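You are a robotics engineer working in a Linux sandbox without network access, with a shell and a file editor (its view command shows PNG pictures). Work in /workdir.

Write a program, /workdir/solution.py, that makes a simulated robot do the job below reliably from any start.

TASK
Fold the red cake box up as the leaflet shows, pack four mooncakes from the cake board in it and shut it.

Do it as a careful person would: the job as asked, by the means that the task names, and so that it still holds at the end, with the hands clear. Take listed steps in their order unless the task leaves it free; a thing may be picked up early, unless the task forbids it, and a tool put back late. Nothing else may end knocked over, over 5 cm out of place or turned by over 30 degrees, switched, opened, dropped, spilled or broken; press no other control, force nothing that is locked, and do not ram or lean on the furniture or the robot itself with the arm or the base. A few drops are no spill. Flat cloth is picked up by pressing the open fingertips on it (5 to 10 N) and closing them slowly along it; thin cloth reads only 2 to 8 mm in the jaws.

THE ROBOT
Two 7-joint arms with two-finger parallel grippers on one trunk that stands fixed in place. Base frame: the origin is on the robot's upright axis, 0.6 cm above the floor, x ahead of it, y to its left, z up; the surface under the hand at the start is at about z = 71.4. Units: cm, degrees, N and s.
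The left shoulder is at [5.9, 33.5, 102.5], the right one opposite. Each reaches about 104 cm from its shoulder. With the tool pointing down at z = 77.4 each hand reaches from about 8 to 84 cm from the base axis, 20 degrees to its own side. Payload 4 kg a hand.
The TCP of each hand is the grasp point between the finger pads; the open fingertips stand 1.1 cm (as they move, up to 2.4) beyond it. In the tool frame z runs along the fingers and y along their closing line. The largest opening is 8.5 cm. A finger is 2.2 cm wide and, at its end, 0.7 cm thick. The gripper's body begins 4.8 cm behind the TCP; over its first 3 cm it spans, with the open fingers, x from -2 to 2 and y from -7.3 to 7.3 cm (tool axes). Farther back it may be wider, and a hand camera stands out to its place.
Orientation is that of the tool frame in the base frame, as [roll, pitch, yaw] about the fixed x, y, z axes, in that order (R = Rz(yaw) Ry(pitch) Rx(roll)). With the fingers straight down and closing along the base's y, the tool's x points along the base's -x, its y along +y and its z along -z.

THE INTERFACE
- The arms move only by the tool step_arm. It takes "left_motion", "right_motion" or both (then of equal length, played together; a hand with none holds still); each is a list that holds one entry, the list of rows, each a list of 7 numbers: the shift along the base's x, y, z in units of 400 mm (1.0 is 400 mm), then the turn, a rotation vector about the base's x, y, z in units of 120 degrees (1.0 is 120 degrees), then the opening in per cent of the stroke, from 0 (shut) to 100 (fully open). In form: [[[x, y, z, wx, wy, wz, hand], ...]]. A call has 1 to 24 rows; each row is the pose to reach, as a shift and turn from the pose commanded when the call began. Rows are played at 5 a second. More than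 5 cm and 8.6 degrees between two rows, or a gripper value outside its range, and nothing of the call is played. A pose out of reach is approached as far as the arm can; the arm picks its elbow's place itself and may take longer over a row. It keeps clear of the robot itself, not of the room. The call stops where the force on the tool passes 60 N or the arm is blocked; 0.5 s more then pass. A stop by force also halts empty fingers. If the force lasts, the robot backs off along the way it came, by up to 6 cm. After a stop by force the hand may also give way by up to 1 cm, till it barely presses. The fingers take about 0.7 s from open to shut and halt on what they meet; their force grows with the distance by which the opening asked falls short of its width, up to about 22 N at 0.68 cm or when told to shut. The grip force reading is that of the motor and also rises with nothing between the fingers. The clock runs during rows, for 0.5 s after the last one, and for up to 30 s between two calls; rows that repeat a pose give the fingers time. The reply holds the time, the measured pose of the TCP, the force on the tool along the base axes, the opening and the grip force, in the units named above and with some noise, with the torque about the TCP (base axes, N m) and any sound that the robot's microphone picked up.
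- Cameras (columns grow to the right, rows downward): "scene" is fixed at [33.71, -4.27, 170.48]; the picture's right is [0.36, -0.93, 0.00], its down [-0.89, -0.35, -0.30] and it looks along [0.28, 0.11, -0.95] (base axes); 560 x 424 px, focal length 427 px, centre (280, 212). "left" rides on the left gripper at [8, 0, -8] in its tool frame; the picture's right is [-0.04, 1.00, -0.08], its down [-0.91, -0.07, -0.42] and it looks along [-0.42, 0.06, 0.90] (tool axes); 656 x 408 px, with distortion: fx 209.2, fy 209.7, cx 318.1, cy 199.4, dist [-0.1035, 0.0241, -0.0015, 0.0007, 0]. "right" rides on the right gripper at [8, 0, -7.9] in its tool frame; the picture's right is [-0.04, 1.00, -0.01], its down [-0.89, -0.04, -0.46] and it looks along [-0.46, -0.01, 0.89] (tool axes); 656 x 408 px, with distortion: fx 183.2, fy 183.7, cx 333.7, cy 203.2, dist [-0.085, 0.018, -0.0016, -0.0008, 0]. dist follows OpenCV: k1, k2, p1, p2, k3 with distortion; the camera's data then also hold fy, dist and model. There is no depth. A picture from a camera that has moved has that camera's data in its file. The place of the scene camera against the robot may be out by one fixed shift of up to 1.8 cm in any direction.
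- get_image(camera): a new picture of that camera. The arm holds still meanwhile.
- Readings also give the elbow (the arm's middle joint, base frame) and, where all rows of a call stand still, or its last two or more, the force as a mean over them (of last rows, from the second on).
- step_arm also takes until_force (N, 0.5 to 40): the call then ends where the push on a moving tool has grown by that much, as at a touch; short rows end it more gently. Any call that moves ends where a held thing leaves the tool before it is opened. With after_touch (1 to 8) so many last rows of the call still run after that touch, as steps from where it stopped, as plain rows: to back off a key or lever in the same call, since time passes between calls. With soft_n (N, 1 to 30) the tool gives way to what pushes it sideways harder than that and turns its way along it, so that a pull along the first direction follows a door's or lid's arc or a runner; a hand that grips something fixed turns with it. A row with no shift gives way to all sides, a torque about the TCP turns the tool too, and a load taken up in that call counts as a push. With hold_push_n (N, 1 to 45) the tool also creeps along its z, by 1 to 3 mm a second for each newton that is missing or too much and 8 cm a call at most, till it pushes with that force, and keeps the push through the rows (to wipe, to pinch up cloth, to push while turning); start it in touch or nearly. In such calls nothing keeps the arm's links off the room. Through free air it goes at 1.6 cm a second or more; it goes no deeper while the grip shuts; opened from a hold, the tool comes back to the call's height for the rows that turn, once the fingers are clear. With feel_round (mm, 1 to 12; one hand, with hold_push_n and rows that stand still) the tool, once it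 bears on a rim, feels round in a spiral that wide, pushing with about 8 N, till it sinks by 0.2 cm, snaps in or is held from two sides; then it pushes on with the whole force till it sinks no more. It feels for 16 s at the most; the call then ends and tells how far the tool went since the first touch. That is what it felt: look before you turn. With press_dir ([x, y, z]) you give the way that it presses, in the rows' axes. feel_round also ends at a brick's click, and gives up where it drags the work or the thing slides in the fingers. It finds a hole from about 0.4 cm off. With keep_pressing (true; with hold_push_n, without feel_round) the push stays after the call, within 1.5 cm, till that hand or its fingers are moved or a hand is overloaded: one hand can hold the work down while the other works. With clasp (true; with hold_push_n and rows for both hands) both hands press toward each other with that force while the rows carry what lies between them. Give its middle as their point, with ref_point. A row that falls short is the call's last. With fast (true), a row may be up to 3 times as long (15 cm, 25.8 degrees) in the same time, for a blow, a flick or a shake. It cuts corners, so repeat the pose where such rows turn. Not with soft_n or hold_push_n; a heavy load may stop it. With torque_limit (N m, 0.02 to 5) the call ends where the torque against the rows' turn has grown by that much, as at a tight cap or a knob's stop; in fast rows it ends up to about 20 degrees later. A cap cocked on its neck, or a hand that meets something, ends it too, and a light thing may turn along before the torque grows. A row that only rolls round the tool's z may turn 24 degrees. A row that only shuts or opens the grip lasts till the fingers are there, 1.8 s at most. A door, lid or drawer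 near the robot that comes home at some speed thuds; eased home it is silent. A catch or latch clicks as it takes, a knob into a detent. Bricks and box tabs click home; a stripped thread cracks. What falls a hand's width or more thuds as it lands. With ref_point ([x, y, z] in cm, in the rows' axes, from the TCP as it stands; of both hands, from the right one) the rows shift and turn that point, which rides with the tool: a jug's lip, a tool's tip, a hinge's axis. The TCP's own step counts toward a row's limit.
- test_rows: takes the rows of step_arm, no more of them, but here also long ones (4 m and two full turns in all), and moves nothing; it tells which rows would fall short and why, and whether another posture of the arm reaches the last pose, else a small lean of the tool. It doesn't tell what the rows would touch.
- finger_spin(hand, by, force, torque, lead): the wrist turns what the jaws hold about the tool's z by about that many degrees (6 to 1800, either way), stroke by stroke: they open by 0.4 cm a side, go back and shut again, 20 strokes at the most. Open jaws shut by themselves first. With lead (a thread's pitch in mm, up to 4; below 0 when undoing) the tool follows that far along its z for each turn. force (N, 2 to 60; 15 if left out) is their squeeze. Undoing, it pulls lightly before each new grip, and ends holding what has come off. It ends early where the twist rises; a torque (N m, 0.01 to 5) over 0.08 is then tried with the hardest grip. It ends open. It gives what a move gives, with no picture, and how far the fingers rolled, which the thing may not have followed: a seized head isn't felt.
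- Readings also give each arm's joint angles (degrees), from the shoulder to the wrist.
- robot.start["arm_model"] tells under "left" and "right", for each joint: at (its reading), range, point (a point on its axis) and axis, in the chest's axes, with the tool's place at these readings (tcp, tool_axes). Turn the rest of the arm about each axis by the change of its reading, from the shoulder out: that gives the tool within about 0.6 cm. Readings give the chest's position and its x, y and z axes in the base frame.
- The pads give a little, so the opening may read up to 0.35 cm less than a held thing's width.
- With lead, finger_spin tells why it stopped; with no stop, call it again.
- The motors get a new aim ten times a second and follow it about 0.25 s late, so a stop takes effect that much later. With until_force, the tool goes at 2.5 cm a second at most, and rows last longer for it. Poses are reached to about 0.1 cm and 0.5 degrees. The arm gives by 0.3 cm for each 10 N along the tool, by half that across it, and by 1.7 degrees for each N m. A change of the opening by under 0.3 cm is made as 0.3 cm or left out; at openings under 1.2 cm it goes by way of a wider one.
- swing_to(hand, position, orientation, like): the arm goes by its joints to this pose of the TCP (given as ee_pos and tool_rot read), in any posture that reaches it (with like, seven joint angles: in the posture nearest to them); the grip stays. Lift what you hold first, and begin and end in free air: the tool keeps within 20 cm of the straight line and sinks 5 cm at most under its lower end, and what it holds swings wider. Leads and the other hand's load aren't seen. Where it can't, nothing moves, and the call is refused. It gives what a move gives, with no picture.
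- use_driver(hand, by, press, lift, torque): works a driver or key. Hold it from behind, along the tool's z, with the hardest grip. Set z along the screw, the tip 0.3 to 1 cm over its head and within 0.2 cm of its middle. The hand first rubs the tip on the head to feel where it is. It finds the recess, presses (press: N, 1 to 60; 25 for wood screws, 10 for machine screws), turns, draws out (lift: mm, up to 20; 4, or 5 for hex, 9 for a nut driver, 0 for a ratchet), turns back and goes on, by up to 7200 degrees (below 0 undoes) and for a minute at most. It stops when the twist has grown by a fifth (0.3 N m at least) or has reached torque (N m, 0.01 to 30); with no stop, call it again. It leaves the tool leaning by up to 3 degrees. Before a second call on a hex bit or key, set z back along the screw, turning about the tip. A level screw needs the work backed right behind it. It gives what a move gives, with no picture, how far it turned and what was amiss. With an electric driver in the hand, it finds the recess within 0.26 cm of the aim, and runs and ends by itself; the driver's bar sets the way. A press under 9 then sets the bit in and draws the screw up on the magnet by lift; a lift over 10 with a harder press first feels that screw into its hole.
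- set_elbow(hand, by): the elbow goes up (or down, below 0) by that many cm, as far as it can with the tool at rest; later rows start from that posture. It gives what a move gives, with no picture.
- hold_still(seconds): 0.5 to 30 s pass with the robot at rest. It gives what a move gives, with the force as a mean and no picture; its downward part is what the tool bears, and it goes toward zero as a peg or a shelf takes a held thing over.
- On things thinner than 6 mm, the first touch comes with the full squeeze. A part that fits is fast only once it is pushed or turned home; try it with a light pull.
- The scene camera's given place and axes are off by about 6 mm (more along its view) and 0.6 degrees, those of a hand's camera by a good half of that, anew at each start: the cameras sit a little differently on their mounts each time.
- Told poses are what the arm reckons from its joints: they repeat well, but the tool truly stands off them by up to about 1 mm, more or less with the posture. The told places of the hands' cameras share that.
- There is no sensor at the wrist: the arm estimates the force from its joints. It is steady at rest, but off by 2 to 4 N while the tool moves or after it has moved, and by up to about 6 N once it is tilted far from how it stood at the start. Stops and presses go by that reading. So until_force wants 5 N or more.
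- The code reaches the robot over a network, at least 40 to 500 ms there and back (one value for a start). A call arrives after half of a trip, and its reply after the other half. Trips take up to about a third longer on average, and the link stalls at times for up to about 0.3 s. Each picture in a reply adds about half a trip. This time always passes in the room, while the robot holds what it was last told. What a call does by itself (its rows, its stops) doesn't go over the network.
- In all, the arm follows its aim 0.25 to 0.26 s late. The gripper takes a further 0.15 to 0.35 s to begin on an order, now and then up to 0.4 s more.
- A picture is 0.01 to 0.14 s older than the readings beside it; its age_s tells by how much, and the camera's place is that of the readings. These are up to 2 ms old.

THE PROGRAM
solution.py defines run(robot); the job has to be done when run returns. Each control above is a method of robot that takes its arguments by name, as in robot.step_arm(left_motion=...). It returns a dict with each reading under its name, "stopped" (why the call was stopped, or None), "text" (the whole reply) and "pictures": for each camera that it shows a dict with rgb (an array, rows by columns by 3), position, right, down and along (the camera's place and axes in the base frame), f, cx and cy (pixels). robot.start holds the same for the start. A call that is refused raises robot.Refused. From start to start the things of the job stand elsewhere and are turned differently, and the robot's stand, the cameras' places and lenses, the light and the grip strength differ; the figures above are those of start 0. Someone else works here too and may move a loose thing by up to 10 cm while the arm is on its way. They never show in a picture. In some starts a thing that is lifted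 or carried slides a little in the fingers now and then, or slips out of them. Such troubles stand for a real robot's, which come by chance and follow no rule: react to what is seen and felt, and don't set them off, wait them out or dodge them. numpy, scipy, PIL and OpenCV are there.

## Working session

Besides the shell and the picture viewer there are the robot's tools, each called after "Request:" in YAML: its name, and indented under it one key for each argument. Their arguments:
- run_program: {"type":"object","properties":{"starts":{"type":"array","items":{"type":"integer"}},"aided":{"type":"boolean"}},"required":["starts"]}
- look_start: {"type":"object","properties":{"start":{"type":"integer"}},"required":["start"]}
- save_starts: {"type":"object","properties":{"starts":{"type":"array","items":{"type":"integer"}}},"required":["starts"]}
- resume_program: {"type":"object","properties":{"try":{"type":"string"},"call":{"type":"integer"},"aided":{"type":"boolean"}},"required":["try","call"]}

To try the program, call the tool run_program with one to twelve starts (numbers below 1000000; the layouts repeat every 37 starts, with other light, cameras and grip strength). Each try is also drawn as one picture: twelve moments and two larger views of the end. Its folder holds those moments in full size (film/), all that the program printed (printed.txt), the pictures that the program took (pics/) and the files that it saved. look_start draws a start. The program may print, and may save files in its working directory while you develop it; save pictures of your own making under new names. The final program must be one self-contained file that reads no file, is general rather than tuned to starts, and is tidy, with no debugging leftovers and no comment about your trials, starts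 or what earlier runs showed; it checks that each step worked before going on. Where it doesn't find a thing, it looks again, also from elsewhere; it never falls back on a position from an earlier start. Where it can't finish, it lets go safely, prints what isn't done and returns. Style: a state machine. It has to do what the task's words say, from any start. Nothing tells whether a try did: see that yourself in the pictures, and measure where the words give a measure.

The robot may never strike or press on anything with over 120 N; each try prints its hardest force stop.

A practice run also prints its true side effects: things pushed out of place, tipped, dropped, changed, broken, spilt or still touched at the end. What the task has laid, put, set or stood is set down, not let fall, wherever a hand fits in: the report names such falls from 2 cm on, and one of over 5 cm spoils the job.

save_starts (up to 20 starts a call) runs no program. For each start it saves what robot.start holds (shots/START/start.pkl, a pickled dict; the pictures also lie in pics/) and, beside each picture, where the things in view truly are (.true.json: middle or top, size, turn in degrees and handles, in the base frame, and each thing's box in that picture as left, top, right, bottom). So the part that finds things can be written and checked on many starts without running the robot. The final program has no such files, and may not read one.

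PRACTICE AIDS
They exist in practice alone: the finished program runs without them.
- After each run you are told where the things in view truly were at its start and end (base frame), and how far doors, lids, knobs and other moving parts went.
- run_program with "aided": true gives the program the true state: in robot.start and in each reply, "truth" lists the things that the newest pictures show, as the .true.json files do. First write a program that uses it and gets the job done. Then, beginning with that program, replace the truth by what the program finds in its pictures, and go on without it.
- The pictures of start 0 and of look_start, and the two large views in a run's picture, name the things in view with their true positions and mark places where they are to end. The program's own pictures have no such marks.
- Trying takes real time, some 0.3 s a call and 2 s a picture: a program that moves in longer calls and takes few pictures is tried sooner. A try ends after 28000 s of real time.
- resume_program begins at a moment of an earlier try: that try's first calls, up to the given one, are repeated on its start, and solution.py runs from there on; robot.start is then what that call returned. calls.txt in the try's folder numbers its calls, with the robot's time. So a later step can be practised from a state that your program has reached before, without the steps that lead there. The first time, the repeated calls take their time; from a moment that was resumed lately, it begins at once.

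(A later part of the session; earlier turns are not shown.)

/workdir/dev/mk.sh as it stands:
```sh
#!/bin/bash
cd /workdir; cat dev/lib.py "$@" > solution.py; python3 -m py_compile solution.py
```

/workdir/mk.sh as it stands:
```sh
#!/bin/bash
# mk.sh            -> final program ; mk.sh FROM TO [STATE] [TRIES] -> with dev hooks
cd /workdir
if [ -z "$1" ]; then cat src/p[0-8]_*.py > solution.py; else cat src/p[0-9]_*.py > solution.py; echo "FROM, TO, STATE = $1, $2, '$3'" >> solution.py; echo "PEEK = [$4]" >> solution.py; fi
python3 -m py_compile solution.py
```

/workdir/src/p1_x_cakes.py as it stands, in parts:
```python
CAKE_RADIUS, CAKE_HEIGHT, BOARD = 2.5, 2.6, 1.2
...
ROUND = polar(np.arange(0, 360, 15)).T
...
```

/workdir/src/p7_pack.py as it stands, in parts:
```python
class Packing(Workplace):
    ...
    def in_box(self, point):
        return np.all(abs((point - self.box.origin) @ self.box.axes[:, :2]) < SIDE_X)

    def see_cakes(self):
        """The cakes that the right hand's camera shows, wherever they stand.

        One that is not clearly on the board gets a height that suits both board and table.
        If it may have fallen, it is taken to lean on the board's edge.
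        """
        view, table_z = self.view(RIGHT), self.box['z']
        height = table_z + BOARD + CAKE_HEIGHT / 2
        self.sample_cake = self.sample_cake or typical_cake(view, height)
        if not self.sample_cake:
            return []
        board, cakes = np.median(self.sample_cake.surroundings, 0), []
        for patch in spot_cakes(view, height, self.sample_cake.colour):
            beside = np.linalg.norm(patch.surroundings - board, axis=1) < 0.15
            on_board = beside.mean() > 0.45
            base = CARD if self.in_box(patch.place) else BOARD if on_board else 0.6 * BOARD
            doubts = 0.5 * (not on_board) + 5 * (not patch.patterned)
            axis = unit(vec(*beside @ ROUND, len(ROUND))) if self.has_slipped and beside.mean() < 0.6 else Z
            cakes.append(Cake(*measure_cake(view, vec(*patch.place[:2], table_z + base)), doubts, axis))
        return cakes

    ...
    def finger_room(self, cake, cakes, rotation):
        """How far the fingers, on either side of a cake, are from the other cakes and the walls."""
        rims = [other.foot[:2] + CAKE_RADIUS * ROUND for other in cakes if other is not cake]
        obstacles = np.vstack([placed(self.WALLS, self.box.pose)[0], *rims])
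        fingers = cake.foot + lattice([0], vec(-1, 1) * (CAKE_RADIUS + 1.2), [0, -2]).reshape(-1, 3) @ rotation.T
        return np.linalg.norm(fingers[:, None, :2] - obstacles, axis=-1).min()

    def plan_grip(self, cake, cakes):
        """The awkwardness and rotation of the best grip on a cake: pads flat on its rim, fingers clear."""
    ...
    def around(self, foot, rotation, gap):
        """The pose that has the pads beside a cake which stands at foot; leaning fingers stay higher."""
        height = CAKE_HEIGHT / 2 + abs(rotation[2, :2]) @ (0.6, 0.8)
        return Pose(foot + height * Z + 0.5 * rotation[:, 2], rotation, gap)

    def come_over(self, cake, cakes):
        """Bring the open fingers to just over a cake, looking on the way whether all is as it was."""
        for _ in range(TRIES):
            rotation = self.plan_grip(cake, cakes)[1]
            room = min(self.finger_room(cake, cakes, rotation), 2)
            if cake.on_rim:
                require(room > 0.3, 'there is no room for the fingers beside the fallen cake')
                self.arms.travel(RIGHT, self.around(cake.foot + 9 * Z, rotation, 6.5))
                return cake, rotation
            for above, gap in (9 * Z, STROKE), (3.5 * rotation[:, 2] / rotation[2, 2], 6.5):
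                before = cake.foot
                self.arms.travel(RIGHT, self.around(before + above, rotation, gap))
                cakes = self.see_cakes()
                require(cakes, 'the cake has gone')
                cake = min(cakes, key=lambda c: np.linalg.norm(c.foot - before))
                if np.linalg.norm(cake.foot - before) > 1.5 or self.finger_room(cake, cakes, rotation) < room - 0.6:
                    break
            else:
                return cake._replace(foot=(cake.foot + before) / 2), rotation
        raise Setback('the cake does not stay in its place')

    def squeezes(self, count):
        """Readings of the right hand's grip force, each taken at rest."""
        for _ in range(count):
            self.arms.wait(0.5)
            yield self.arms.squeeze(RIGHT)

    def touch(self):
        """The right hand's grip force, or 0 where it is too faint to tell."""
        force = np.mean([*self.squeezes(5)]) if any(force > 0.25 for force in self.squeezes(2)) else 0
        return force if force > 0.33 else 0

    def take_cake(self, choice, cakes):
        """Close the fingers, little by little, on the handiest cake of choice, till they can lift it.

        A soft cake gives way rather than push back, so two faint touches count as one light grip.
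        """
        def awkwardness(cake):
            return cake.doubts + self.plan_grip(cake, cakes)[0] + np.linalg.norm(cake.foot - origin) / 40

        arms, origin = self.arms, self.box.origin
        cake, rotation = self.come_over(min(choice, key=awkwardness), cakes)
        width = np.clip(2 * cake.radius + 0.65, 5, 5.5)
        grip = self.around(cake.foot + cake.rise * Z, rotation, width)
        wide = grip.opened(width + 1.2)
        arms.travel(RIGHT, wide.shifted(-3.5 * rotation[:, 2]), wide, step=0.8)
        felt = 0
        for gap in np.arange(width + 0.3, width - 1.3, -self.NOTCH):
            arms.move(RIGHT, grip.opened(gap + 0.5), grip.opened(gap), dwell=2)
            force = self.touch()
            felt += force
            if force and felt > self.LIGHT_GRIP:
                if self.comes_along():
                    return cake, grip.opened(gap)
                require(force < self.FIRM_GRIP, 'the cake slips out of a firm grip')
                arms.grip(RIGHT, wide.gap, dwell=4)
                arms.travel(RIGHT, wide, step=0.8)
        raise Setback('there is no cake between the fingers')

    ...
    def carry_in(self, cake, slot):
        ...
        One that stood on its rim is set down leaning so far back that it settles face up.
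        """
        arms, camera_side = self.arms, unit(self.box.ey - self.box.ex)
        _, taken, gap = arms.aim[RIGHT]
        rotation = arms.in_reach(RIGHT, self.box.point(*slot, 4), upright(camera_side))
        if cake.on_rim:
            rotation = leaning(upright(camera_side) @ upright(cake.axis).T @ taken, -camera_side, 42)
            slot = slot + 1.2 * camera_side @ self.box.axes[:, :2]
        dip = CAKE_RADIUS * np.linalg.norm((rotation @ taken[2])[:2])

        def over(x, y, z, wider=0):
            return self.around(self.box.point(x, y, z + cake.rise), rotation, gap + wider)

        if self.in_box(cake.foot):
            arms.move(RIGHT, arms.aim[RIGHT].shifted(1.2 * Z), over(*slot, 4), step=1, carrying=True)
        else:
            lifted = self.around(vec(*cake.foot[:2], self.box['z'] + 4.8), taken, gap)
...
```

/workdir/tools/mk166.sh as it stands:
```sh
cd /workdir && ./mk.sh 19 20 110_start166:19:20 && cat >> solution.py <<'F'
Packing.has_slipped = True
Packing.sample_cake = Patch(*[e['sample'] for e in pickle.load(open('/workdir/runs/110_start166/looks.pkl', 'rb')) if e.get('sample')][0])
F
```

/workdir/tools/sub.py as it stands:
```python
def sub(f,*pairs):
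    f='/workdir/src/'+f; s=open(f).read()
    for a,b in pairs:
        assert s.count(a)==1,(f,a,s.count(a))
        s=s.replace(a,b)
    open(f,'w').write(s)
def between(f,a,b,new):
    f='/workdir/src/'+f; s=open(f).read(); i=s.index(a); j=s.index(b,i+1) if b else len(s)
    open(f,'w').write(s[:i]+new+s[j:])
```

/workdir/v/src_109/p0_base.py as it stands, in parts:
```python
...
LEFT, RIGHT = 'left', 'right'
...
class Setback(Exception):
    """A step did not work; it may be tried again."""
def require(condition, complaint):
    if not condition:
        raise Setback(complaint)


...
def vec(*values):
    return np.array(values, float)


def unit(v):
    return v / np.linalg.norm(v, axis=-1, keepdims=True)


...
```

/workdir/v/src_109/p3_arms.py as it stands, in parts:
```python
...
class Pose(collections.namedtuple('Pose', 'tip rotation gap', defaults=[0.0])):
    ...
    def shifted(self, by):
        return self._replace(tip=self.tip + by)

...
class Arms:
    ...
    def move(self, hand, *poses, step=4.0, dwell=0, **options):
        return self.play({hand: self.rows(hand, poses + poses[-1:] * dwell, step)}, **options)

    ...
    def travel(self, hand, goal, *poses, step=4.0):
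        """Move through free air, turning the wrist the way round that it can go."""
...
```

View /workdir/runs/113_start166/film.png

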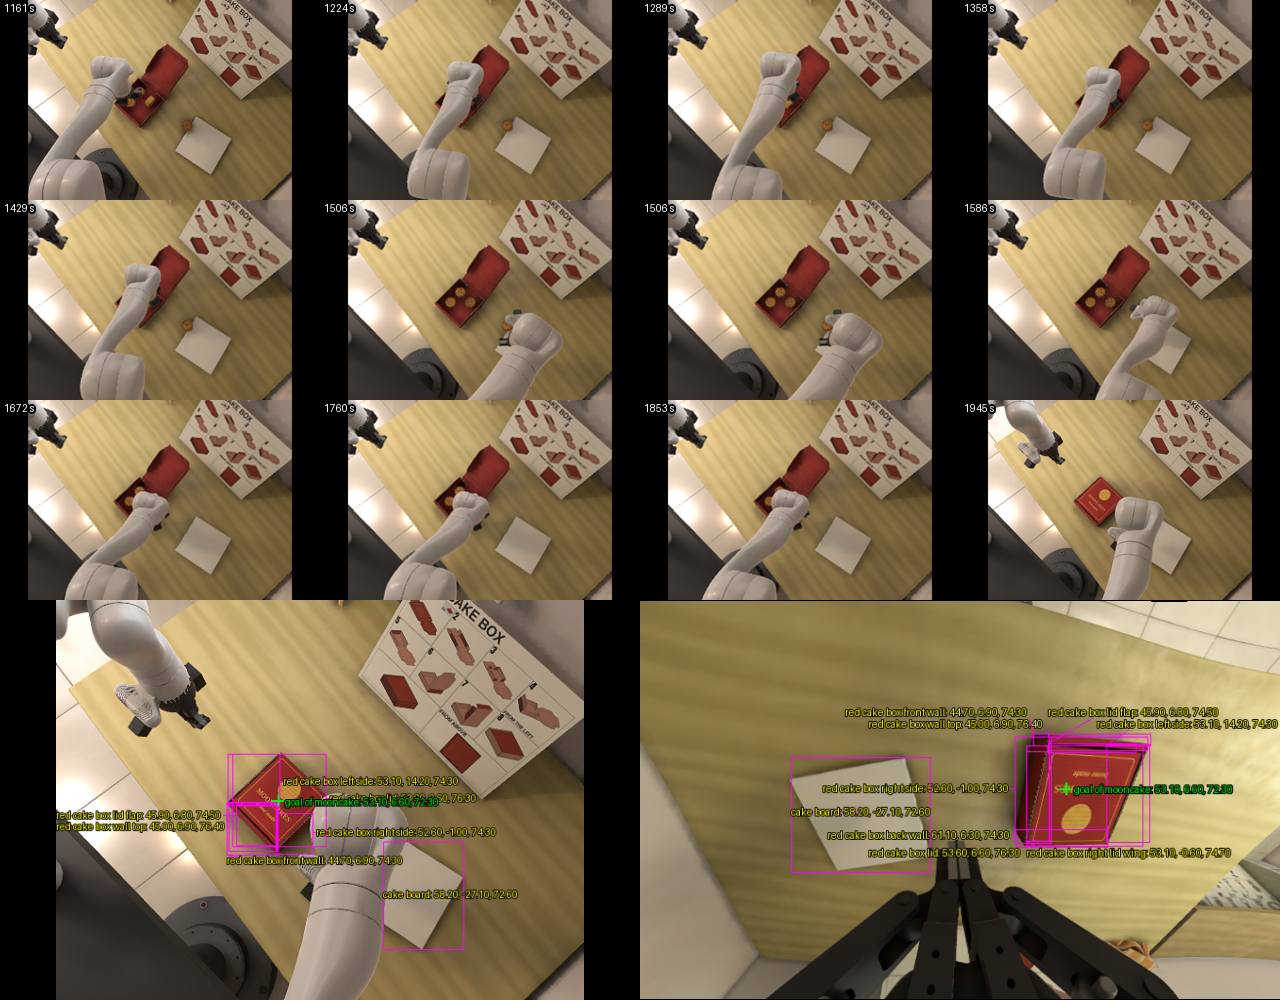

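```bash
cd /workdir && grep -n "def feel_table" -A26 src/p5_job.py; awk '/\[336\] examined/,/after call 407/' runs/113_start166/printed.txt | cut -d'#' -f1 | cut -c1-170 | head -60
```

```text
209:    def feel_table(self):
210-        """Take the table's height from a touch on the box's floor."""
211-        arms = self.arms
212-        spot = Pose(self.box.point(0, 0, CARD), upright(-X))
213-        arms.travel(LEFT, spot.shifted(10 * Z), spot.shifted(3 * Z))
214-        touched = arms.move(LEFT, spot.shifted(-2.5 * Z), step=0.25, until_force=8)
215-        tip = arms.measured(LEFT).tip
216-        arms.travel(LEFT, spot.shifted(20 * Z))
217-        require(touched, 'the table is not where it seemed')
218-        self.box = self.box.changed({'z': tip[2] - CARD})
219-        require(np.linalg.norm(self.look(LEFT).origin - tip) < 6, 'the box has been moved')
220-
221-    def calibrate(self, hand, azimuths):
222-        """Fit the camera's mount to pictures of the flat blank, taken with the hand turned about."""
223-        views = []
224-        for azimuth, (y, height) in zip(azimuths, ((0, 14), (7, 27), (12, 17))):
225-            spot = self.box.point(0, y, height)
226-            self.arms.travel(hand, self.arms.reaching(hand, spot, upright(heading(azimuth))))
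227-            views.append(self.view(hand))
228-        self.red_levels[hand] = np.median([learn_red_level(view, self.box) for view in views])
229-        for view in views:
230-            view.set_red_level(self.red_levels[hand])
231-        box, mount = refine(views, self.box, POSE_DOUBT, np.zeros(6))
232-        if min(view.agreement(box) for view in views) < 0.8:
233-            self.stand_by(hand)
234-            self.look(hand)
235-            raise Setback('the box has been moved')
 [336] examined rim 0.84 flat 0.47 [56.3  2.8 72.2] [-0.17  0.98  0.  ] ([56.2, 3.0, 74.7], 90)
      .[338] r [ 3.4  3.5 10.1] give [-0.01  0.04  0.03] rot [0.  0.  0.1] gap 6.51 0.1 F [2 0 0] 
      .[339] r [3.3 3.5 2.9] give [-0.12  0.04  0.3 ] rot [0.3 0.  0.1] gap 6.89 1.2 F [-2  0  5] 
      .[340] r [3.2 3.5 2.8] give [-0.2   0.07  0.19] rot [0.7 0.2 0.2] gap 6.89 0.9 F [-3 -2  8] 
      .[341] r [3.2 3.6 2.8] give [-0.24  0.15  0.41] rot [0.5 0.4 0.3] gap 5.96 2.4 F [-2  1 10] 
   sq2 2.1 
   sq5 1.9 2.1 2.0 2.9 2.2 
      .[348] r [3.6 3.4 4.5] give [ 0.18 -0.   -0.3 ] rot [-0.5  0.   0. ] gap 5.87 0.1 F [-1  2 -2] 
   sq8 0.1 0.0 0.1 0.1 0.1 0.0 0.1 0.1 
      .[357] r [3.6 3.4 4.7] give [ 0.18  0.01 -0.29] rot [-0.5  0.   0. ] gap 6.75 0.0 F [-1  2 -2] 
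      .[358] r [3.3 3.5 2.8] give [-0.06  0.08  0.21] rot [0.1 0.2 0.1] gap 6.84 2.0 F [-1  1  8] 
      .[359] r [3.3 3.6 2.7] give [-0.06  0.12  0.12] rot [0.6 0.3 0.1] gap 6.89 2.6 F [-3  1 12] 
      .[360] r [3.2 3.6 2.7] give [-0.19  0.18  0.33] rot [1.  0.2 0. ] gap 5.83 2.5 F [-3  1 11] 
   sq2 3.2 
   sq5 2.9 2.2 2.4 2.5 2.6 
      .[367] r [3.6 3.3 4.3] give [ 0.19 -0.13 -0.46] rot [-0.6 -0.3 -0.1] gap 5.76 0.0 F [ 0  1 -1] 
   sq8 0.0 0.0 0.0 0.1 0.0 0.1 0.1 0.0 
Setback at "pack the cakes": the cake slips out of a firm grip
      .[376] r [3.6 3.3 4.5] give [ 0.19 -0.13 -0.46] rot [-0.6 -0.3 -0.1] gap 6.56 0.0 F [ 0  1 -1] 
      .[377] r [ 3.8  3.3 16.1] give [ 0.21 -0.08 -0.42] rot [-0.4 -0.3 -0. ] gap 6.56 0.0 F [ 1  1 -1] 
=== 19 pack the cakes (after call 377)
      .[378] l [-30.1  -6.3  25.5] give [ 0.03 -0.04 -0.01] rot [-0.1 -0.1  0.2] gap 0.0 23.6 F [1 0 0] 
 [379] look l [ 52.9   6.  -90.2] err [-0.05  0.04] -0.3 ag [0.94]  
      .[380] r [ 4.2 -0.2 16.5] give [ 0.2  -0.15 -0.5 ] rot [-0.5 -0.2 -0.3] gap 0.0 20.7 F [-1  2  1] 
      .[381] r [ 4.  0. 17.] give [0.01 0.04 0.02] rot [-0.2  0.1  0.3] gap 0.0 20.9 F [0 0 2] 
 [382] cakes 3/4 [ 0.2 -0.  -0.1] dD0.0 [ 0.1  0.  -0.1] dD0.0 [ 0.6 -0.5  0.3] dD-0.3 IN [3.3 3.3 2.8] [-3.3  3.5  1.7] [-3.2 -3.   1.7]
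      .[383] r [ 2.5 -8.4 16.8] give [-0.01  0.08  0.04] rot [-0.1 -0.1  0.1] gap 0.0 20.7 F [0 0 2] 
 [384] examined rim 0.52 flat 1.00 [50.1  9.2 72.2] [0. 0. 1.] ([49.9, 9.2, 73.6], 0)
      .[385] r [ 2.4 -2.  16.7] give [ 0.01  0.05 -0.07] rot [-0.4 -0.1  0.1] gap 0.0 20.6 F [ 2 -2  3] 
 [386] examined rim 0.54 flat 0.96 [56.5  9.3 72.2] [0. 0. 1.] ([56.4, 9.3, 73.6], 0)
      .[387] r [ 9.5 -1.7 16.8] give [ 0.01 -0.01 -0.  ] rot [-0.2  0.1  0.1] gap 0.0 20.7 F [2 0 0] 
      .[389] r [ 3.5  3.6 11.8] give [-0.02  0.09  0.03] rot [ 0.2 -0.1  0.1] gap 0.0 20.6 F [0 0 1] 
      .[392] r [ 3.5  3.5 11.9] give [0.   0.07 0.09] rot [-0.1 -0.   0.2] gap 0.0 20.9 F [-2 -1  0] 
 [393] examined rim 0.85 flat 0.49 [56.3  2.5 72.2] [0. 1. 0.] ([56.2, 2.7, 74.7], 90)
      .[395] r [ 3.5  3.5 10.1] give [-0.06  0.05  0.03] rot [ 0.1 -0.1  0.1] gap 6.49 0.1 F [1 0 3] 
      .[396] r [3.3 3.8 3.2] give [-0.2   0.27  0.56] rot [0.9 0.  0.1] gap 6.89 2.1 F [-2 -1  9] 
      .[397] r [3.5 3.4 2.4] give [-0.02 -0.06 -0.15] rot [-0.6  0.1  0.3] gap 7.04 2.0 F [-2 -1  8] 
      .[398] r [3.4 3.4 2.4] give [-0.13 -0.06  0.05] rot [-0.2  0.5  0.2] gap 6.27 5.8 F [0 0 8] 
   sq2 6.5 
   sq5 6.0 6.2 6.6 6.1 6.0 
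   [405] !! stopped in row 4 (right hand): the held thing left the tool; the commanded pose is now the measured one
      .[405] r [3.7 3.2 4.2] give [0. 0. 0.] rot [0. 0. 0.] gap 5.81 0.8 F [2 0 3] 
Setback at "pack the cakes": the cake slips out of a firm grip
      .[406] r [3.7 3.2 4.4] give [-0.02 -0.01 -0.01] rot [0. 0. 0.] gap 6.6 0.0 F [2 0 3] 
      .[407] r [ 3.7  3.3 16.5] give [-0.01 -0.    0.03] rot [0. 0. 0.] gap 6.6 0.1 F [0 0 0] 
=== 19 pack the cakes (after call 407)
```

```bash
cd /workdir && cat > /tmp/e2.py <<'E'
exec(open('/workdir/tools/sub.py').read())
sub('p7_pack.py',
("unit(vec(*beside @ ROUND, len(ROUND)))", "unit(vec(*beside @ ROUND / 18, 1))"),
("""        rims = [other.foot[:2] + CAKE_RADIUS * ROUND for other in cakes if other is not cake]
""", """        rims = [c.foot[:2] + CAKE_RADIUS * ROUND for c in cakes if np.linalg.norm(c.foot - cake.foot) > 1.5]
"""),
("""            if cake.on_rim:
                require(room > 0.3, 'there is no room for the fingers beside the fallen cake')
                self.arms.travel(RIGHT, self.around(cake.foot + 9 * Z, rotation, 6.5))
                return cake, rotation
""", ""),
("""                cake = min(cakes, key=lambda c: np.linalg.norm(c.foot - before))
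""", """                cake = min(cakes, key=lambda c: np.linalg.norm(c.foot - before))._replace(axis=cake.axis)
"""),
("""        raise Setback('the cake does not stay in its place')
""", '''        raise Setback('the cake does not stay in its place')

    def come_over_rim(self, cake, cakes):
        """The same for a cake on its rim, which the fingers may roll a little to where they have room."""
        def room(option):
            return min(self.finger_room(option, cakes, rotation), 1.7)

        rotation, along = self.plan_grip(cake, cakes)[1], np.cross(Z, cake.axis)
        cake = max((cake._replace(foot=cake.foot + by * along) for by in (0, -0.6, 0.6, -1.2, 1.2)), key=room)
        require(room(cake) > 0.3, 'there is no room for the fingers beside the fallen cake')
        self.arms.travel(RIGHT, self.around(cake.foot + 9 * Z, rotation, 6.5))
        return cake, rotation

    def feel_under(self, cake, rotation):
        """The cake at its true height: the open fingers feel beside it whether the board is there."""
        foot = vec(*cake.foot[:2], self.box['z'])
        low = self.around(foot - 0.5 * Z, rotation, 6.7)
        self.arms.travel(RIGHT, low.shifted(-7 * rotation[:, 2]), low.shifted(-2 * rotation[:, 2]), step=0.8)
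        touched = self.arms.move(RIGHT, low, step=0.25, until_force=8)
        return cake._replace(foot=foot + touched * BOARD * Z)
'''),
("""        cake, rotation = self.come_over(min(choice, key=awkwardness), cakes)
""", """        cake = min(choice, key=awkwardness)
        cake, rotation = (self.come_over_rim if cake.on_rim else self.come_over)(cake, cakes)
        if self.has_slipped and not self.in_box(cake.foot):
            cake = self.feel_under(cake, rotation)
"""),
("(rotation @ taken[2])[:2]", "(rotation @ taken.T @ cake.axis)[:2]"))
E
python3 /tmp/e2.py && bash tools/mk166.sh
```

```text
(no output)
```

Request:
resume_program:
  try: "109_start166"
  call: 729
  aided: true

```text
start 166: the program ran to its end; ended at 1820 s after 498 calls; force stops 0; side effects: none; picture: runs/114_start166/film.png
truly, at the start (base frame, cm): red cake box middle [55.1, 5.8, 72.1], turned -116.0 degrees; mooncake middle [64.8, -29.5, 74.4], turned -26.0 degrees; red cake box inside top [55.2, 5.8, 72.3], turned -116.0 degrees; mooncake middle [53.8, -31.3, 74.4], turned 52.0 degrees; mooncake middle [61.1, -22.9, 74.4], turned 24.0 degrees; mooncake middle [51.8, -24.7, 74.4], turned 12.0 degrees; cake board middle [58.1, -27.1, 72.6], turned 9.0 degrees; red cake box front wall middle [45.8, 10.5, 72.1], turned to -0.0 degrees (shut 90.0, open 0.0); red cake box left side middle [59.5, 14.6, 72.1], turned to 0.0 degrees (shut 90.0, open 0.0); red cake box right side middle [50.7, -2.9, 72.1], turned to 0.0 degrees (shut 90.0, open 0.0); red cake box wall top middle [43.6, 11.6, 72.1], turned to -0.0 degrees (shut 90.0, open 0.0); red cake box back wall middle [64.3, 1.2, 72.1], turned to -0.0 degrees (shut 90.0, open 0.0); red cake box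 left front ear middle [50.0, 19.3, 72.1], turned to -0.0 degrees (shut 90.0, open 0.0); red cake box inner wall middle [41.4, 12.7, 72.1], turned to 0.0 degrees (shut 90.0, open 0.0); red cake box right front ear middle [41.3, 1.8, 72.1], turned to -0.0 degrees (shut 90.0, open 0.0); red cake box left back ear middle [68.6, 10.0, 72.1], turned to 0.0 degrees (shut 90.0, open 0.0)
truly, at the end (base frame, cm): red cake box middle [52.8, 6.2, 72.1], turned -89.0 degrees; red cake box inside top [53.0, 6.2, 72.3], turned -89.0 degrees; red cake box left lid wing middle [53.1, 13.4, 74.7], turned to 91.4 degrees (shut 90.0, open 0.0); red cake box left side middle [52.7, 13.9, 74.3], turned to 89.8 degrees (shut 90.0, open 0.0); red cake box right lid wing middle [53.4, -0.9, 74.7], turned to 91.0 degrees (shut 90.0, open 0.0); red cake box right side middle [53.0, -1.4, 74.3], turned to 89.6 degrees (shut 90.0, open 0.0); red cake box left front ear middle [44.9, 11.0, 74.3], turned to 89.5 degrees (shut 90.0, open 0.0); cake board middle [58.2, -27.2, 72.6], turned 9.0 degrees; red cake box lid middle [53.6, 6.3, 76.4], turned to 93.4 degrees (shut 90.0, open 0.0); red cake box wall top middle [45.0, 6.1, 76.4], turned to 89.7 degrees (shut 90.0, open 0.0); red cake box lid flap middle [45.8, 6.1, 74.6], turned to 86.0 degrees (shut 90.0, open 0.0); red cake box inner wall middle [45.4, 6.1, 74.3], turned to 89.3 degrees (shut 90.0, open 0.0); red cake box front wall middle [44.7, 6.1, 74.3], turned to 89.3 degrees (shut 90.0, open 0.0); red cake box back wall middle [61.1, 6.4, 74.3], turned to 87.1 degrees (shut 90.0, open 0.0)
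truly, parts that move: red cake box front wall turns from 90 (shut) to 0 (open) degrees: -0 at the start, -0 to 90.6 on the way, 89.3 at the end; red cake box left side turns from 90 (shut) to 0 (open) degrees: 0 at the start, 0 to 89.9 on the way, 89.8 at the end; red cake box right side turns from 90 (shut) to 0 (open) degrees: 0 at the start, 0 to 89.6 on the way, 89.6 at the end; red cake box wall top turns from 90 (shut) to 0 (open) degrees: -0 at the start, -0 to 89.9 on the way, 89.7 at the end; red cake box back wall turns from 90 (shut) to 0 (open) degrees: -0 at the start, -0 to 90.6 on the way, 87.1 at the end; red cake box left front ear turns from 90 (shut) to 0 (open) degrees: -0 at the start, -0 to 90 on the way, 89.5 at the end; red cake box inner wall turns from 90 (shut) to 0 (open) degrees: 0 at the start, 0 to 89.3 on the way, 89.3 at the end; red cake box right front ear turns from 90 (shut) to 0 (open) degrees: -0 at the start, -0 to -0 on the way, -0 at the end
```

```bash
cd /workdir && grep -v "^      \.\|sq2" runs/114_start166/printed.txt | cut -c1-200 | head -60; sed -n '1,3p;1078,1086p' runs/113_start166/calls.txt; wc -l runs/113_start166/calls.txt
```

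```text
=== 19 pack the cakes (after call 321)
 [323] look l [ 52.8   6.2 -88.9] err [ 0.07 -0.  ] 0.0 ag [0.93]  
 [325] cakes 3/4 [ 0.2 -0.1 -0.1] dD0.0 [ 0.1 -0.  -0.1] dD0.0 [ 0.6 -0.5  0.3] dD-0.3 IN [3.2 3.3 2.8] [-3.4  3.5  1.7] [-3.3 -3.   1.7]
 [327] examined rim 0.53 flat 0.99 [50.   9.3 72.2] [0. 0. 1.] ([49.8, 9.4, 73.6], 0)
 [329] examined rim 0.55 flat 0.99 [56.4  9.6 72.2] [0. 0. 1.] ([56.3, 9.6, 73.6], 0)
 [336] examined rim 0.82 flat 0.47 [56.4  2.7 72.2] [-0.17  0.98  0.  ] ([56.2, 3.0, 74.7], 90)
   sq5 0.6 0.0 0.4 0.5 0.2 
   sq5 0.3 0.1 0.7 0.3 0.4 
   sq8 0.2 0.1 0.2 0.1 0.1 0.0 0.1 0.1 
   sq5 0.0 0.9 0.2 0.2 0.6 
   sq8 0.0 0.0 0.1 0.0 0.0 0.1 0.1 0.1 
   sq5 0.2 0.1 0.1 0.0 0.1 
   sq5 0.3 0.3 0.1 0.0 0.1 
   sq5 0.4 0.1 0.4 0.1 0.2 
   sq5 0.2 0.6 0.1 0.2 0.2 
   sq5 0.0 0.1 0.0 0.1 0.3 
   sq5 0.1 0.1 0.2 0.6 0.4 
   sq5 0.1 0.2 0.3 0.4 0.3 
   sq5 0.0 0.4 0.6 0.1 0.2 
   sq5 1.2 0.4 0.3 0.7 0.7 
   sq8 0.1 0.1 0.1 0.0 0.1 0.2 0.1 0.0 
   sq5 0.3 0.5 0.7 1.0 0.9 
   sq8 0.1 0.1 0.0 0.2 0.1 0.2 0.1 0.0 
   sq5 0.3 0.2 1.2 0.6 0.7 
   sq8 0.1 0.1 0.1 0.0 0.1 0.0 0.0 0.2 
   sq5 0.8 1.2 0.9 1.3 0.9 
   sq8 1.5 
   sq8 1.4 
=== 19 pack the cakes (after call 557)
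 [559] look l [ 52.8   6.2 -88.9] err [0.09 0.03] -0.0 ag [0.95]  
 [561] cakes 3/4 [ 0.2 -0.  -0.1] dD0.0 [ 0.2 -0.1 -0.1] dD-0.0 [ 0.1  0.  -0.1] dD0.0 IN [3.5 3.1 1.7] [-3.4  3.6  1.7] [-3.3 -2.9  1.7]
 [563] examined rim 0.52 flat 0.98 [50.   9.4 72.2] [0. 0. 1.] ([49.8, 9.4, 73.6], 0)
 [565] examined rim 0.52 flat 0.95 [56.2  2.6 72.2] [0. 0. 1.] ([56.0, 2.7, 73.6], 0)
 [567] examined rim 0.53 flat 1.00 [56.4  9.6 72.2] [0. 0. 1.] ([56.3, 9.6, 73.6], 0)
 [569] cakes 4/4 [ 0.1 -0.   0.7] dD-0.4 [ 0.   0.  -0.1] dD-0.6 [-0.  -0.  -0.1] dD-0.5 [-0.   0.1 -0.1] dD-0.5 IN [3.5 3.1 1.7] [-3.4  3.6  1.7] [-3.3 -2.9  1.7]
 [571] examined rim 0.52 flat 0.97 [ 59.5 -16.6  72.6] [-0.05  0.34  0.94] ([59.4, -16.6, 74.1], 22)
 [573] cakes 1/4 [0.2 0.1 1.2] dD-0.9 IN [3.5 3.1 1.7] [-3.4  3.6  1.7] [-3.3 -2.9  1.7]
 [575] cakes 1/4 [0.2 0.1 1.2] dD-0.8 IN [3.5 3.1 1.7] [-3.4  3.6  1.7] [-3.3 -2.9  1.7]
   [577] !! stopped in row 8 (right hand): the force on the tool changed by as much as was asked; the commanded pose now lies on the row's line, as far along as the tool got
   sq5 0.2 0.3 0.1 0.7 0.5 
   sq5 0.5 0.4 0.1 0.7 0.1 
   sq8 0.0 0.1 0.0 0.1 0.1 0.1 0.0 0.0 
   sq5 0.7 0.6 0.7 1.0 0.9 
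   sq8 0.0 0.1 0.0 0.1 0.0 0.1 0.1 0.0 
   sq5 0.6 0.6 0.4 0.4 0.2 
   sq8 0.0 0.0 0.1 0.1 0.2 0.0 0.1 0.1 
   sq5 1.4 0.9 1.3 1.1 1.5 
   sq8 0.2 0.0 0.1 0.1 0.0 0.0 0.1 0.2 
   sq5 0.8 1.6 1.0 0.8 0.9 
   sq8 0.1 0.0 0.2 0.1 0.1 0.1 0.1 0.1 
   [711] !! stopped in row 4 (right hand): the held thing left the tool; the commanded pose is now the measured one
   sq5 0.1 0.2 0.1 0.0 0.0 
   sq5 0.6 0.0 1.2 0.7 0.2 
   sq8 0.2 0.1 0.0 0.1 0.0 0.1 0.1 0.0 
   sq5 0.7 0.6 0.0 0.8 0.0 
   sq8 0.0 0.1 0.1 0.2 0.0 0.1 0.0 0.1 
   sq5 1.6 1.6 1.6 1.6 1.6 
   sq8 0.7 
 [772] look l [ 52.8   6.2 -88.9] err [0.07 0.03] -0.0 ag [0.94]  
 [774] look l [ 52.8   6.2 -89. ] err [0.07 0.02] -0.1 ag [0.94]  
1 2.4 s step_arm
2 4.4 s swing_to
3 6.8 s step_arm
1078 1627.5 s hold_still
1079 1628.5 s hold_still
1080 1629.6 s hold_still
1081 1632.0 s step_arm
1082 1635.0 s step_arm
1083 1635.7 s step_arm
1084 1635.8 s get_image
1085 1637.7 s step_arm
1086 1637.7 s get_image
1317 runs/113_start166/calls.txt
```

Request:
resume_program:
  try: "113_start166"
  call: 1082
  aided: true

```text
start 166: the program ran to its end; ended at 1852 s after 156 calls; force stops 0; side effects: none; picture: runs/115_start166/film.png
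truly, at the start (base frame, cm): red cake box middle [55.1, 5.8, 72.1], turned -116.0 degrees; mooncake middle [64.8, -29.5, 74.4], turned -26.0 degrees; red cake box inside top [55.2, 5.8, 72.3], turned -116.0 degrees; mooncake middle [53.8, -31.3, 74.4], turned 52.0 degrees; mooncake middle [61.1, -22.9, 74.4], turned 24.0 degrees; mooncake middle [51.8, -24.7, 74.4], turned 12.0 degrees; cake board middle [58.1, -27.1, 72.6], turned 9.0 degrees; red cake box front wall middle [45.8, 10.5, 72.1], turned to -0.0 degrees (shut 90.0, open 0.0); red cake box left side middle [59.5, 14.6, 72.1], turned to 0.0 degrees (shut 90.0, open 0.0); red cake box right side middle [50.7, -2.9, 72.1], turned to 0.0 degrees (shut 90.0, open 0.0); red cake box wall top middle [43.6, 11.6, 72.1], turned to -0.0 degrees (shut 90.0, open 0.0); red cake box back wall middle [64.3, 1.2, 72.1], turned to -0.0 degrees (shut 90.0, open 0.0); red cake box left front ear middle [50.0, 19.3, 72.1], turned to -0.0 degrees (shut 90.0, open 0.0); red cake box inner wall middle [41.4, 12.7, 72.1], turned to 0.0 degrees (shut 90.0, open 0.0); red cake box right front ear middle [41.3, 1.8, 72.1], turned to -0.0 degrees (shut 90.0, open 0.0); red cake box left back ear middle [68.6, 10.0, 72.1], turned to 0.0 degrees (shut 90.0, open 0.0)
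truly, at the end (base frame, cm): red cake box inside top [53.1, 6.6, 72.3], turned -92.0 degrees; red cake box left side middle [53.2, 14.2, 74.3], turned to 89.9 degrees (shut 90.0, open 0.0); red cake box right lid wing middle [53.1, -0.6, 74.7], turned to 91.3 degrees (shut 90.0, open 0.0); red cake box right side middle [52.6, -1.0, 74.3], turned to 91.8 degrees (shut 90.0, open 0.0); red cake box left lid wing middle [53.6, 13.7, 74.7], turned to 91.5 degrees (shut 90.0, open 0.0); red cake box left front ear middle [45.2, 11.8, 74.3], turned to 89.5 degrees (shut 90.0, open 0.0); cake board middle [58.2, -27.1, 72.6], turned 9.0 degrees; red cake box lid middle [53.6, 6.6, 76.3], turned to 93.9 degrees (shut 90.0, open 0.0); red cake box wall top middle [45.0, 6.9, 76.4], turned to 89.8 degrees (shut 90.0, open 0.0); red cake box lid flap middle [45.9, 6.8, 74.4], turned to 85.6 degrees (shut 90.0, open 0.0); red cake box front wall middle [44.7, 6.9, 74.3], turned to 89.3 degrees (shut 90.0, open 0.0); red cake box back wall middle [61.1, 6.3, 74.3], turned to 87.1 degrees (shut 90.0, open 0.0)
truly, parts that move: red cake box front wall turns from 90 (shut) to 0 (open) degrees: -0 at the start, -0 to 90.6 on the way, 89.3 at the end; red cake box left side turns from 90 (shut) to 0 (open) degrees: 0 at the start, 0 to 89.9 on the way, 89.9 at the end; red cake box right side turns from 90 (shut) to 0 (open) degrees: 0 at the start, 0 to 91.9 on the way, 91.8 at the end; red cake box wall top turns from 90 (shut) to 0 (open) degrees: -0 at the start, -0 to 89.9 on the way, 89.8 at the end; red cake box back wall turns from 90 (shut) to 0 (open) degrees: -0 at the start, -0 to 90.6 on the way, 87.1 at the end; red cake box left front ear turns from 90 (shut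) to 0 (open) degrees: -0 at the start, -0 to 90 on the way, 89.5 at the end; red cake box inner wall turns from 90 (shut) to 0 (open) degrees: 0 at the start, 0 to 89.3 on the way, 89.3 at the end; red cake box right front ear turns from 90 (shut) to 0 (open) degrees: -0 at the start, -0 to -0 on the way, -0 at the end
```

```bash
cd /workdir && grep -v "^      \.\|sq2" runs/115_start166/printed.txt | cut -c1-200 | head -40
```

```text
=== 19 pack the cakes (after call 321)
 [323] look l [ 52.8   6.6 -92.2] err [-0.02 -0.04] -0.2 ag [0.94]  
 [325] cakes 4/4 [ 0.3 -0.1 -0.1] dD-0.1 [ 0.2 -0.1 -0.1] dD0.0 [ 0.1 -0.1 -0.1] dD0.0 [ 0.2 -0.2  0.6] dD-1.1 IN [3.5 3.1 1.7] [-3.3  3.6  1.7] [-3.2 -2.9  1.7]
 [327] examined rim 0.50 flat 0.97 [56.1  2.9 72.2] [0. 0. 1.] ([55.8, 3.0, 73.6], 0)
 [329] examined rim 0.53 flat 1.00 [50.2  9.8 72.2] [0. 0. 1.] ([50.0, 9.9, 73.6], 0)
 [331] examined rim 0.52 flat 0.99 [56.6  9.7 72.2] [0. 0. 1.] ([56.5, 9.8, 73.6], 0)
 [333] cakes 4/4 [-0.1 -0.2  0.6] dD-0.4 [-0.2  0.2 -0.1] dD-0.7 [-0.3  0.1 -0.1] dD-0.5 [-0.2  0.1 -0.1] dD-0.4 IN [3.5 3.1 1.7] [-3.3  3.6  1.7] [-3.2 -2.9  1.7]
 [335] examined rim 0.51 flat 0.97 [50.5 -4.9 72.6] [0. 0. 1.] ([50.6, -4.7, 73.3], 0)
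 [337] cakes 3/4 [ 0.1 -0.1 -0.1] dD-0.1 [0.2 0.1 0.6] dD-0.7 [-0.  -0.1 -0.1] dD-0.2 IN [3.5 3.1 1.7] [-3.3  3.6  1.7] [-3.2 -2.9  1.7]
 [339] cakes 2/4 [ 0.1 -0.1 -0.1] dD-0.2 [0.3 0.2 0.6] dD-0.8 IN [3.5 3.1 1.7] [-3.3  3.6  1.7] [-3.2 -2.9  1.7]
   sq5 0.5 0.3 0.4 0.1 0.3 
   sq5 0.3 0.2 0.2 0.3 0.1 
   sq5 0.5 0.6 0.7 0.6 0.5 
   sq5 1.1 0.8 0.5 0.1 0.7 
   sq8 0.0 0.0 0.0 0.0 0.2 0.0 0.1 0.1 
   sq5 1.4 1.2 0.7 1.4 0.9 
   sq8 1.4 
 [432] look l [ 52.8   6.6 -92.2] err [-0.01 -0.02] -0.2 ag [0.94]  
 [434] look l [ 52.8   6.6 -92.2] err [-0.   -0.02] -0.2 ag [0.92]  
   sq8 1.6 
=== 19 pack the cakes (after call 438)
 [440] look l [ 52.8   6.6 -92.1] err [ 0.01 -0.02] -0.1 ag [0.93]  
 [442] cakes 4/4 [ 0.2 -0.1 -0.1] dD-0.0 [ 0.2 -0.  -0.1] dD0.1 [ 0.3 -0.1 -0.1] dD-0.0 [ 0.1  0.  -0.1] dD0.0 IN [3.5 3.1 1.7] [ 3.3 -3.2  1.7] [-3.4  3.6  1.7] [-3.2 -2.9  1.7]
 [444] examined rim 0.51 flat 0.98 [49.7  3.3 72.2] [0. 0. 1.] ([49.5, 3.4, 73.6], 0)
 [446] examined rim 0.53 flat 1.00 [50.2  9.9 72.2] [0. 0. 1.] ([50.0, 9.9, 73.6], 0)
 [448] examined rim 0.50 flat 0.97 [56.1  2.9 72.2] [0. 0. 1.] ([55.8, 3.0, 73.6], 0)
 [450] examined rim 0.55 flat 1.00 [56.6  9.8 72.2] [0. 0. 1.] ([56.5, 9.8, 73.6], 0)
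=== 20 shut the lid (after call 450)
 [453] look l [ 52.8   6.6 -92.4] err [-0.02 -0.01] -0.4 ag [0.88]  
 [456] look l [ 52.9   6.6 -92.3] err [-0.01  0.04] -0.3 ag [0.9]  
 [477] look lr [ 52.8   6.6 -91.8] err [-0.08 -0.11] 0.5 ag [0.96 0.98 0.96 0.98] ba=85/nan li=95/94 fl=90/nan 
The box is folded, packed and shut.
=== end after call 477
                                                                                                                                                                                                        
```

```bash
cd /workdir && ./mk.sh && cp -r src v/src_116 && cp solution.py v/final_116.py && grep -n "truth\|pickle\|open(" solution.py; awk 'length>120' solution.py; python3 -m pyflakes solution.py 2>&1 | head; wc -l solution.py
```

```text
python3.13: No module named pyflakes
1733 solution.py
```

Request:
run_program:
  starts: [174,175,176,177,178,179,180,181,182,183,184,185]

```text
start 174: the program ran to its end; ended at 1125 s after 613 calls; force stops 1, the hardest at 62 N; side effects: none; picture: runs/116_start174/film.png
truly, at the start (base frame, cm): red cake box middle [47.6, 15.5, 72.0], turned -32.0 degrees; mooncake middle [50.6, -15.5, 74.2], turned -136.0 degrees; red cake box inside top [47.7, 15.7, 72.1], turned -32.0 degrees; mooncake middle [62.2, -19.9, 74.2], turned -159.0 degrees; mooncake middle [57.2, -13.8, 74.2], turned 144.0 degrees; mooncake middle [54.3, -22.0, 74.2], turned -3.0 degrees; red cake box back wall middle [53.1, 24.2, 72.0], turned to -0.0 degrees (shut 90.0, open 0.0); red cake box left back ear middle [44.8, 29.4, 72.0], turned to 0.0 degrees (shut 90.0, open 0.0); red cake box left side middle [39.3, 20.8, 72.0], turned to 0.0 degrees (shut 90.0, open 0.0); red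 cake box right back ear middle [61.4, 18.9, 72.0], turned to 0.0 degrees (shut 90.0, open 0.0); red cake box lid middle [58.4, 32.5, 72.0], turned to 0.0 degrees (shut 90.0, open 0.0); red cake box right side middle [55.9, 10.2, 72.0], turned to 0.0 degrees (shut 90.0, open 0.0); red cake box left lid wing middle [51.1, 37.5, 72.0], turned to 0.0 degrees (shut 90.0, open 0.0); cake board middle [56.0, -18.7, 72.4], turned 113.0 degrees; red cake box front wall middle [42.0, 6.8, 72.0], turned to -0.0 degrees (shut 90.0, open 0.0); red cake box right lid wing middle [66.0, 28.0, 72.0], turned to 0.0 degrees (shut 90.0, open 0.0)
truly, at the end (base frame, cm): red cake box middle [45.0, 10.5, 72.0], turned -74.0 degrees; red cake box inside top [45.1, 10.5, 72.1], turned -74.0 degrees; red cake box left lid wing middle [43.5, 17.5, 74.6], turned to 93.1 degrees (shut 90.0, open 0.0); red cake box left side middle [42.9, 17.8, 74.2], turned to 90.9 degrees (shut 90.0, open 0.0); red cake box right side middle [47.1, 3.1, 74.2], turned to 89.3 degrees (shut 90.0, open 0.0); red cake box right lid wing middle [47.3, 3.8, 74.6], turned to 92.4 degrees (shut 90.0, open 0.0); cake board middle [56.0, -18.7, 72.4], turned 113.0 degrees; red cake box wall top middle [37.4, 8.4, 76.3], turned to 89.6 degrees (shut 90.0, open 0.0); red cake box lid middle [45.7, 10.7, 76.2], turned to 93.6 degrees (shut 90.0, open 0.0); red cake box lid flap middle [38.2, 8.6, 74.4], turned to 85.9 degrees (shut 90.0, open 0.0); red cake box inner wall middle [37.8, 8.5, 74.2], turned to 89.4 degrees (shut 90.0, open 0.0); red cake box front wall middle [37.1, 8.3, 74.2], turned to 89.3 degrees (shut 90.0, open 0.0); red cake box back wall middle [52.9, 12.7, 74.2], turned to 87.1 degrees (shut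 90.0, open 0.0)
truly, parts that move: red cake box back wall turns from 90 (shut) to 0 (open) degrees: -0 at the start, -0.7 to 90.7 on the way, 87.1 at the end; red cake box left back ear turns from 90 (shut) to 0 (open) degrees: 0 at the start, -68 to 163.1 on the way, 89.4 at the end; red cake box left side turns from 90 (shut) to 0 (open) degrees: 0 at the start, 0 to 157.4 on the way, 90.9 at the end; red cake box right back ear turns from 90 (shut) to 0 (open) degrees: 0 at the start, -60.7 to 160.2 on the way, 89.3 at the end; red cake box lid turns from 90 (shut) to 0 (open) degrees: 0 at the start, -0.9 to 93.6 on the way, 93.6 at the end; red cake box right side turns from 90 (shut) to 0 (open) degrees: 0 at the start, 0 to 155.2 on the way, 89.3 at the end; red cake box left lid wing turns from 90 (shut) to 0 (open) degrees: 0 at the start, 0 to 160.3 on the way, 93.1 at the end; red cake box front wall turns from 90 (shut) to 0 (open) degrees: -0 at the start, -0 to 90.7 on the way, 89.3 at the end
Setback at "roll the inner wall in": stopped in row 4 (left hand): the force on the tool passed its limit at 62 N (the readings are from after the stop); the commanded pose is now the measured one
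The box is folded, packed and shut.

start 175: the program ran to its end; ended at 1124 s after 652 calls; force stops 0; side effects: none; picture: runs/116_start175/film.png
truly, at the start (base frame, cm): red cake box middle [45.2, 18.2, 72.3], turned -73.0 degrees; mooncake middle [59.8, -18.5, 74.7], turned -50.0 degrees; red cake box inside top [45.4, 18.3, 72.4], turned -73.0 degrees; mooncake middle [49.8, -12.7, 74.7], turned -84.0 degrees; mooncake middle [52.6, -26.6, 74.7], turned -153.0 degrees; mooncake middle [44.8, -20.3, 74.7], turned -101.0 degrees; cake board middle [52.3, -18.2, 72.8], turned -39.0 degrees; red cake box back wall middle [55.1, 21.2, 72.3], turned to -0.0 degrees (shut 90.0, open 0.0); red cake box right back ear middle [57.9, 11.8, 72.3], turned to 0.0 degrees (shut 90.0, open 0.0); red cake box right side middle [48.1, 8.8, 72.3], turned to 0.0 degrees (shut 90.0, open 0.0); red cake box left back ear middle [52.2, 30.6, 72.3], turned to 0.0 degrees (shut 90.0, open 0.0); red cake box left side middle [42.4, 27.6, 72.3], turned to 0.0 degrees (shut 90.0, open 0.0); red cake box lid middle [64.5, 24.1, 72.3], turned to 0.0 degrees (shut 90.0, open 0.0); red cake box front wall middle [35.4, 15.2, 72.3], turned to -0.0 degrees (shut 90.0, open 0.0); red cake box right lid wing middle [67.3, 15.7, 72.3], turned to 0.0 degrees (shut 90.0, open 0.0); red cake box left lid wing middle [62.2, 32.6, 72.3], turned to 0.0 degrees (shut 90.0, open 0.0)
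truly, at the end (base frame, cm): red cake box middle [47.1, 13.4, 72.3], turned -88.0 degrees; red cake box inside top [47.2, 13.4, 72.4], turned -88.0 degrees; red cake box right side middle [47.4, 5.7, 74.5], turned to 90.2 degrees (shut 90.0, open 0.0); red cake box left lid wing middle [47.2, 20.5, 74.9], turned to 92.5 degrees (shut 90.0, open 0.0); red cake box left side middle [46.8, 21.0, 74.5], turned to 90.8 degrees (shut 90.0, open 0.0); red cake box right lid wing middle [47.8, 6.3, 74.9], turned to 92.4 degrees (shut 90.0, open 0.0); cake board middle [52.3, -18.2, 72.8], turned -39.0 degrees; red cake box lid middle [47.8, 13.4, 76.5], turned to 93.6 degrees (shut 90.0, open 0.0); red cake box wall top middle [39.2, 13.1, 76.6], turned to 87.2 degrees (shut 90.0, open 0.0); red cake box lid flap middle [40.0, 13.1, 74.7], turned to 85.9 degrees (shut 90.0, open 0.0); red cake box inner wall middle [39.6, 13.1, 74.5], turned to 91.8 degrees (shut 90.0, open 0.0); red cake box front wall middle [38.9, 13.1, 74.5], turned to 89.3 degrees (shut 90.0, open 0.0); red cake box back wall middle [55.3, 13.7, 74.5], turned to 87.1 degrees (shut 90.0, open 0.0)
truly, parts that move: red cake box back wall turns from 90 (shut) to 0 (open) degrees: -0 at the start, -0.6 to 90.7 on the way, 87.1 at the end; red cake box right back ear turns from 90 (shut) to 0 (open) degrees: 0 at the start, -62.8 to 161.5 on the way, 89.4 at the end; red cake box right side turns from 90 (shut) to 0 (open) degrees: 0 at the start, 0 to 155.8 on the way, 90.2 at the end; red cake box left back ear turns from 90 (shut) to 0 (open) degrees: 0 at the start, -68.1 to 161.8 on the way, 89.4 at the end; red cake box left side turns from 90 (shut) to 0 (open) degrees: 0 at the start, 0 to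 157.4 on the way, 90.8 at the end; red cake box lid turns from 90 (shut) to 0 (open) degrees: 0 at the start, -0.9 to 93.6 on the way, 93.6 at the end; red cake box front wall turns from 90 (shut) to 0 (open) degrees: -0 at the start, -0 to 90.8 on the way, 89.3 at the end; red cake box right lid wing turns from 90 (shut) to 0 (open) degrees: 0 at the start, 0 to 159.8 on the way, 92.4 at the end
The box is folded, packed and shut.

start 176: the program ran to its end; ended at 1337 s after 612 calls; force stops 0; side effects: none; picture: runs/116_start176/film.png
truly, at the start (base frame, cm): red cake box middle [51.5, 1.8, 72.8], turned -86.0 degrees; mooncake middle [60.7, -31.4, 75.1], turned -106.0 degrees; red cake box inside top [51.7, 1.8, 72.9], turned -86.0 degrees; mooncake middle [54.0, -24.4, 75.1], turned -71.0 degrees; mooncake middle [48.8, -30.4, 75.1], turned -142.0 degrees; mooncake middle [54.9, -34.4, 75.1], turned -161.0 degrees; cake board middle [55.2, -29.5, 73.3], turned -149.0 degrees; red cake box back wall middle [61.8, 2.5, 72.8], turned to -0.0 degrees (shut 90.0, open 0.0); red cake box right side middle [52.2, -8.0, 72.8], turned to 0.0 degrees (shut 90.0, open 0.0); red cake box left side middle [50.8, 11.6, 72.8], turned to 0.0 degrees (shut 90.0, open 0.0); red cake box right back ear middle [62.4, -7.3, 72.8], turned to 0.0 degrees (shut 90.0, open 0.0); red cake box left back ear middle [61.0, 12.3, 72.8], turned to 0.0 degrees (shut 90.0, open 0.0); red cake box front wall middle [41.2, 1.1, 72.8], turned to -0.0 degrees (shut 90.0, open 0.0); red cake box wall top middle [38.7, 0.9, 72.8], turned to 0.0 degrees (shut 90.0, open 0.0); red cake box right front ear middle [41.7, -8.7, 72.8], turned to -0.0 degrees (shut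 90.0, open 0.0); red cake box left front ear middle [40.3, 10.8, 72.8], turned to -0.0 degrees (shut 90.0, open 0.0)
truly, at the end (base frame, cm): red cake box inside top [53.1, 1.4, 72.9], turned -83.0 degrees; red cake box left side middle [52.0, 9.0, 75.0], turned to 91.2 degrees (shut 90.0, open 0.0); red cake box left lid wing middle [52.5, 8.5, 75.3], turned to 93.6 degrees (shut 90.0, open 0.0); red cake box right side middle [53.9, -6.2, 75.0], turned to 90.0 degrees (shut 90.0, open 0.0); red cake box right lid wing middle [54.3, -5.6, 75.3], turned to 93.1 degrees (shut 90.0, open 0.0); cake board middle [55.2, -29.5, 73.3], turned -149.0 degrees; red cake box lid middle [53.6, 1.5, 76.9], turned to 94.2 degrees (shut 90.0, open 0.0); red cake box wall top middle [45.2, 0.4, 77.1], turned to 89.4 degrees (shut 90.0, open 0.0); red cake box lid flap middle [46.0, 0.5, 75.0], turned to 85.3 degrees (shut 90.0, open 0.0); red cake box inner wall middle [45.5, 0.5, 75.0], turned to 89.7 degrees (shut 90.0, open 0.0); red cake box front wall middle [44.8, 0.4, 75.0], turned to 89.3 degrees (shut 90.0, open 0.0); red cake box back wall middle [61.1, 2.5, 75.0], turned to 87.2 degrees (shut 90.0, open 0.0)
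truly, parts that move: red cake box back wall turns from 90 (shut) to 0 (open) degrees: -0 at the start, -0.2 to 90.7 on the way, 87.2 at the end; red cake box right side turns from 90 (shut) to 0 (open) degrees: 0 at the start, 0 to 156.3 on the way, 90 at the end; red cake box left side turns from 90 (shut) to 0 (open) degrees: 0 at the start, 0 to 157.2 on the way, 91.2 at the end; red cake box right back ear turns from 90 (shut) to 0 (open) degrees: 0 at the start, -64.5 to 160.6 on the way, 89.3 at the end; red cake box left back ear turns from 90 (shut) to 0 (open) degrees: 0 at the start, -67.2 to 162.9 on the way, 89.4 at the end; red cake box front wall turns from 90 (shut) to 0 (open) degrees: -0 at the start, -0 to 90.7 on the way, 89.3 at the end; red cake box wall top turns from 90 (shut) to 0 (open) degrees: 0 at the start, 0 to 98.2 on the way, 89.4 at the end; red cake box right front ear turns from 90 (shut) to 0 (open) degrees: -0 at the start, -64.6 to 159.9 on the way, 89.5 at the end
The box is folded, packed and shut.

start 177: the program ran to its end; ended at 1269 s after 636 calls; force stops 0; side effects: none; picture: runs/116_start177/film.png
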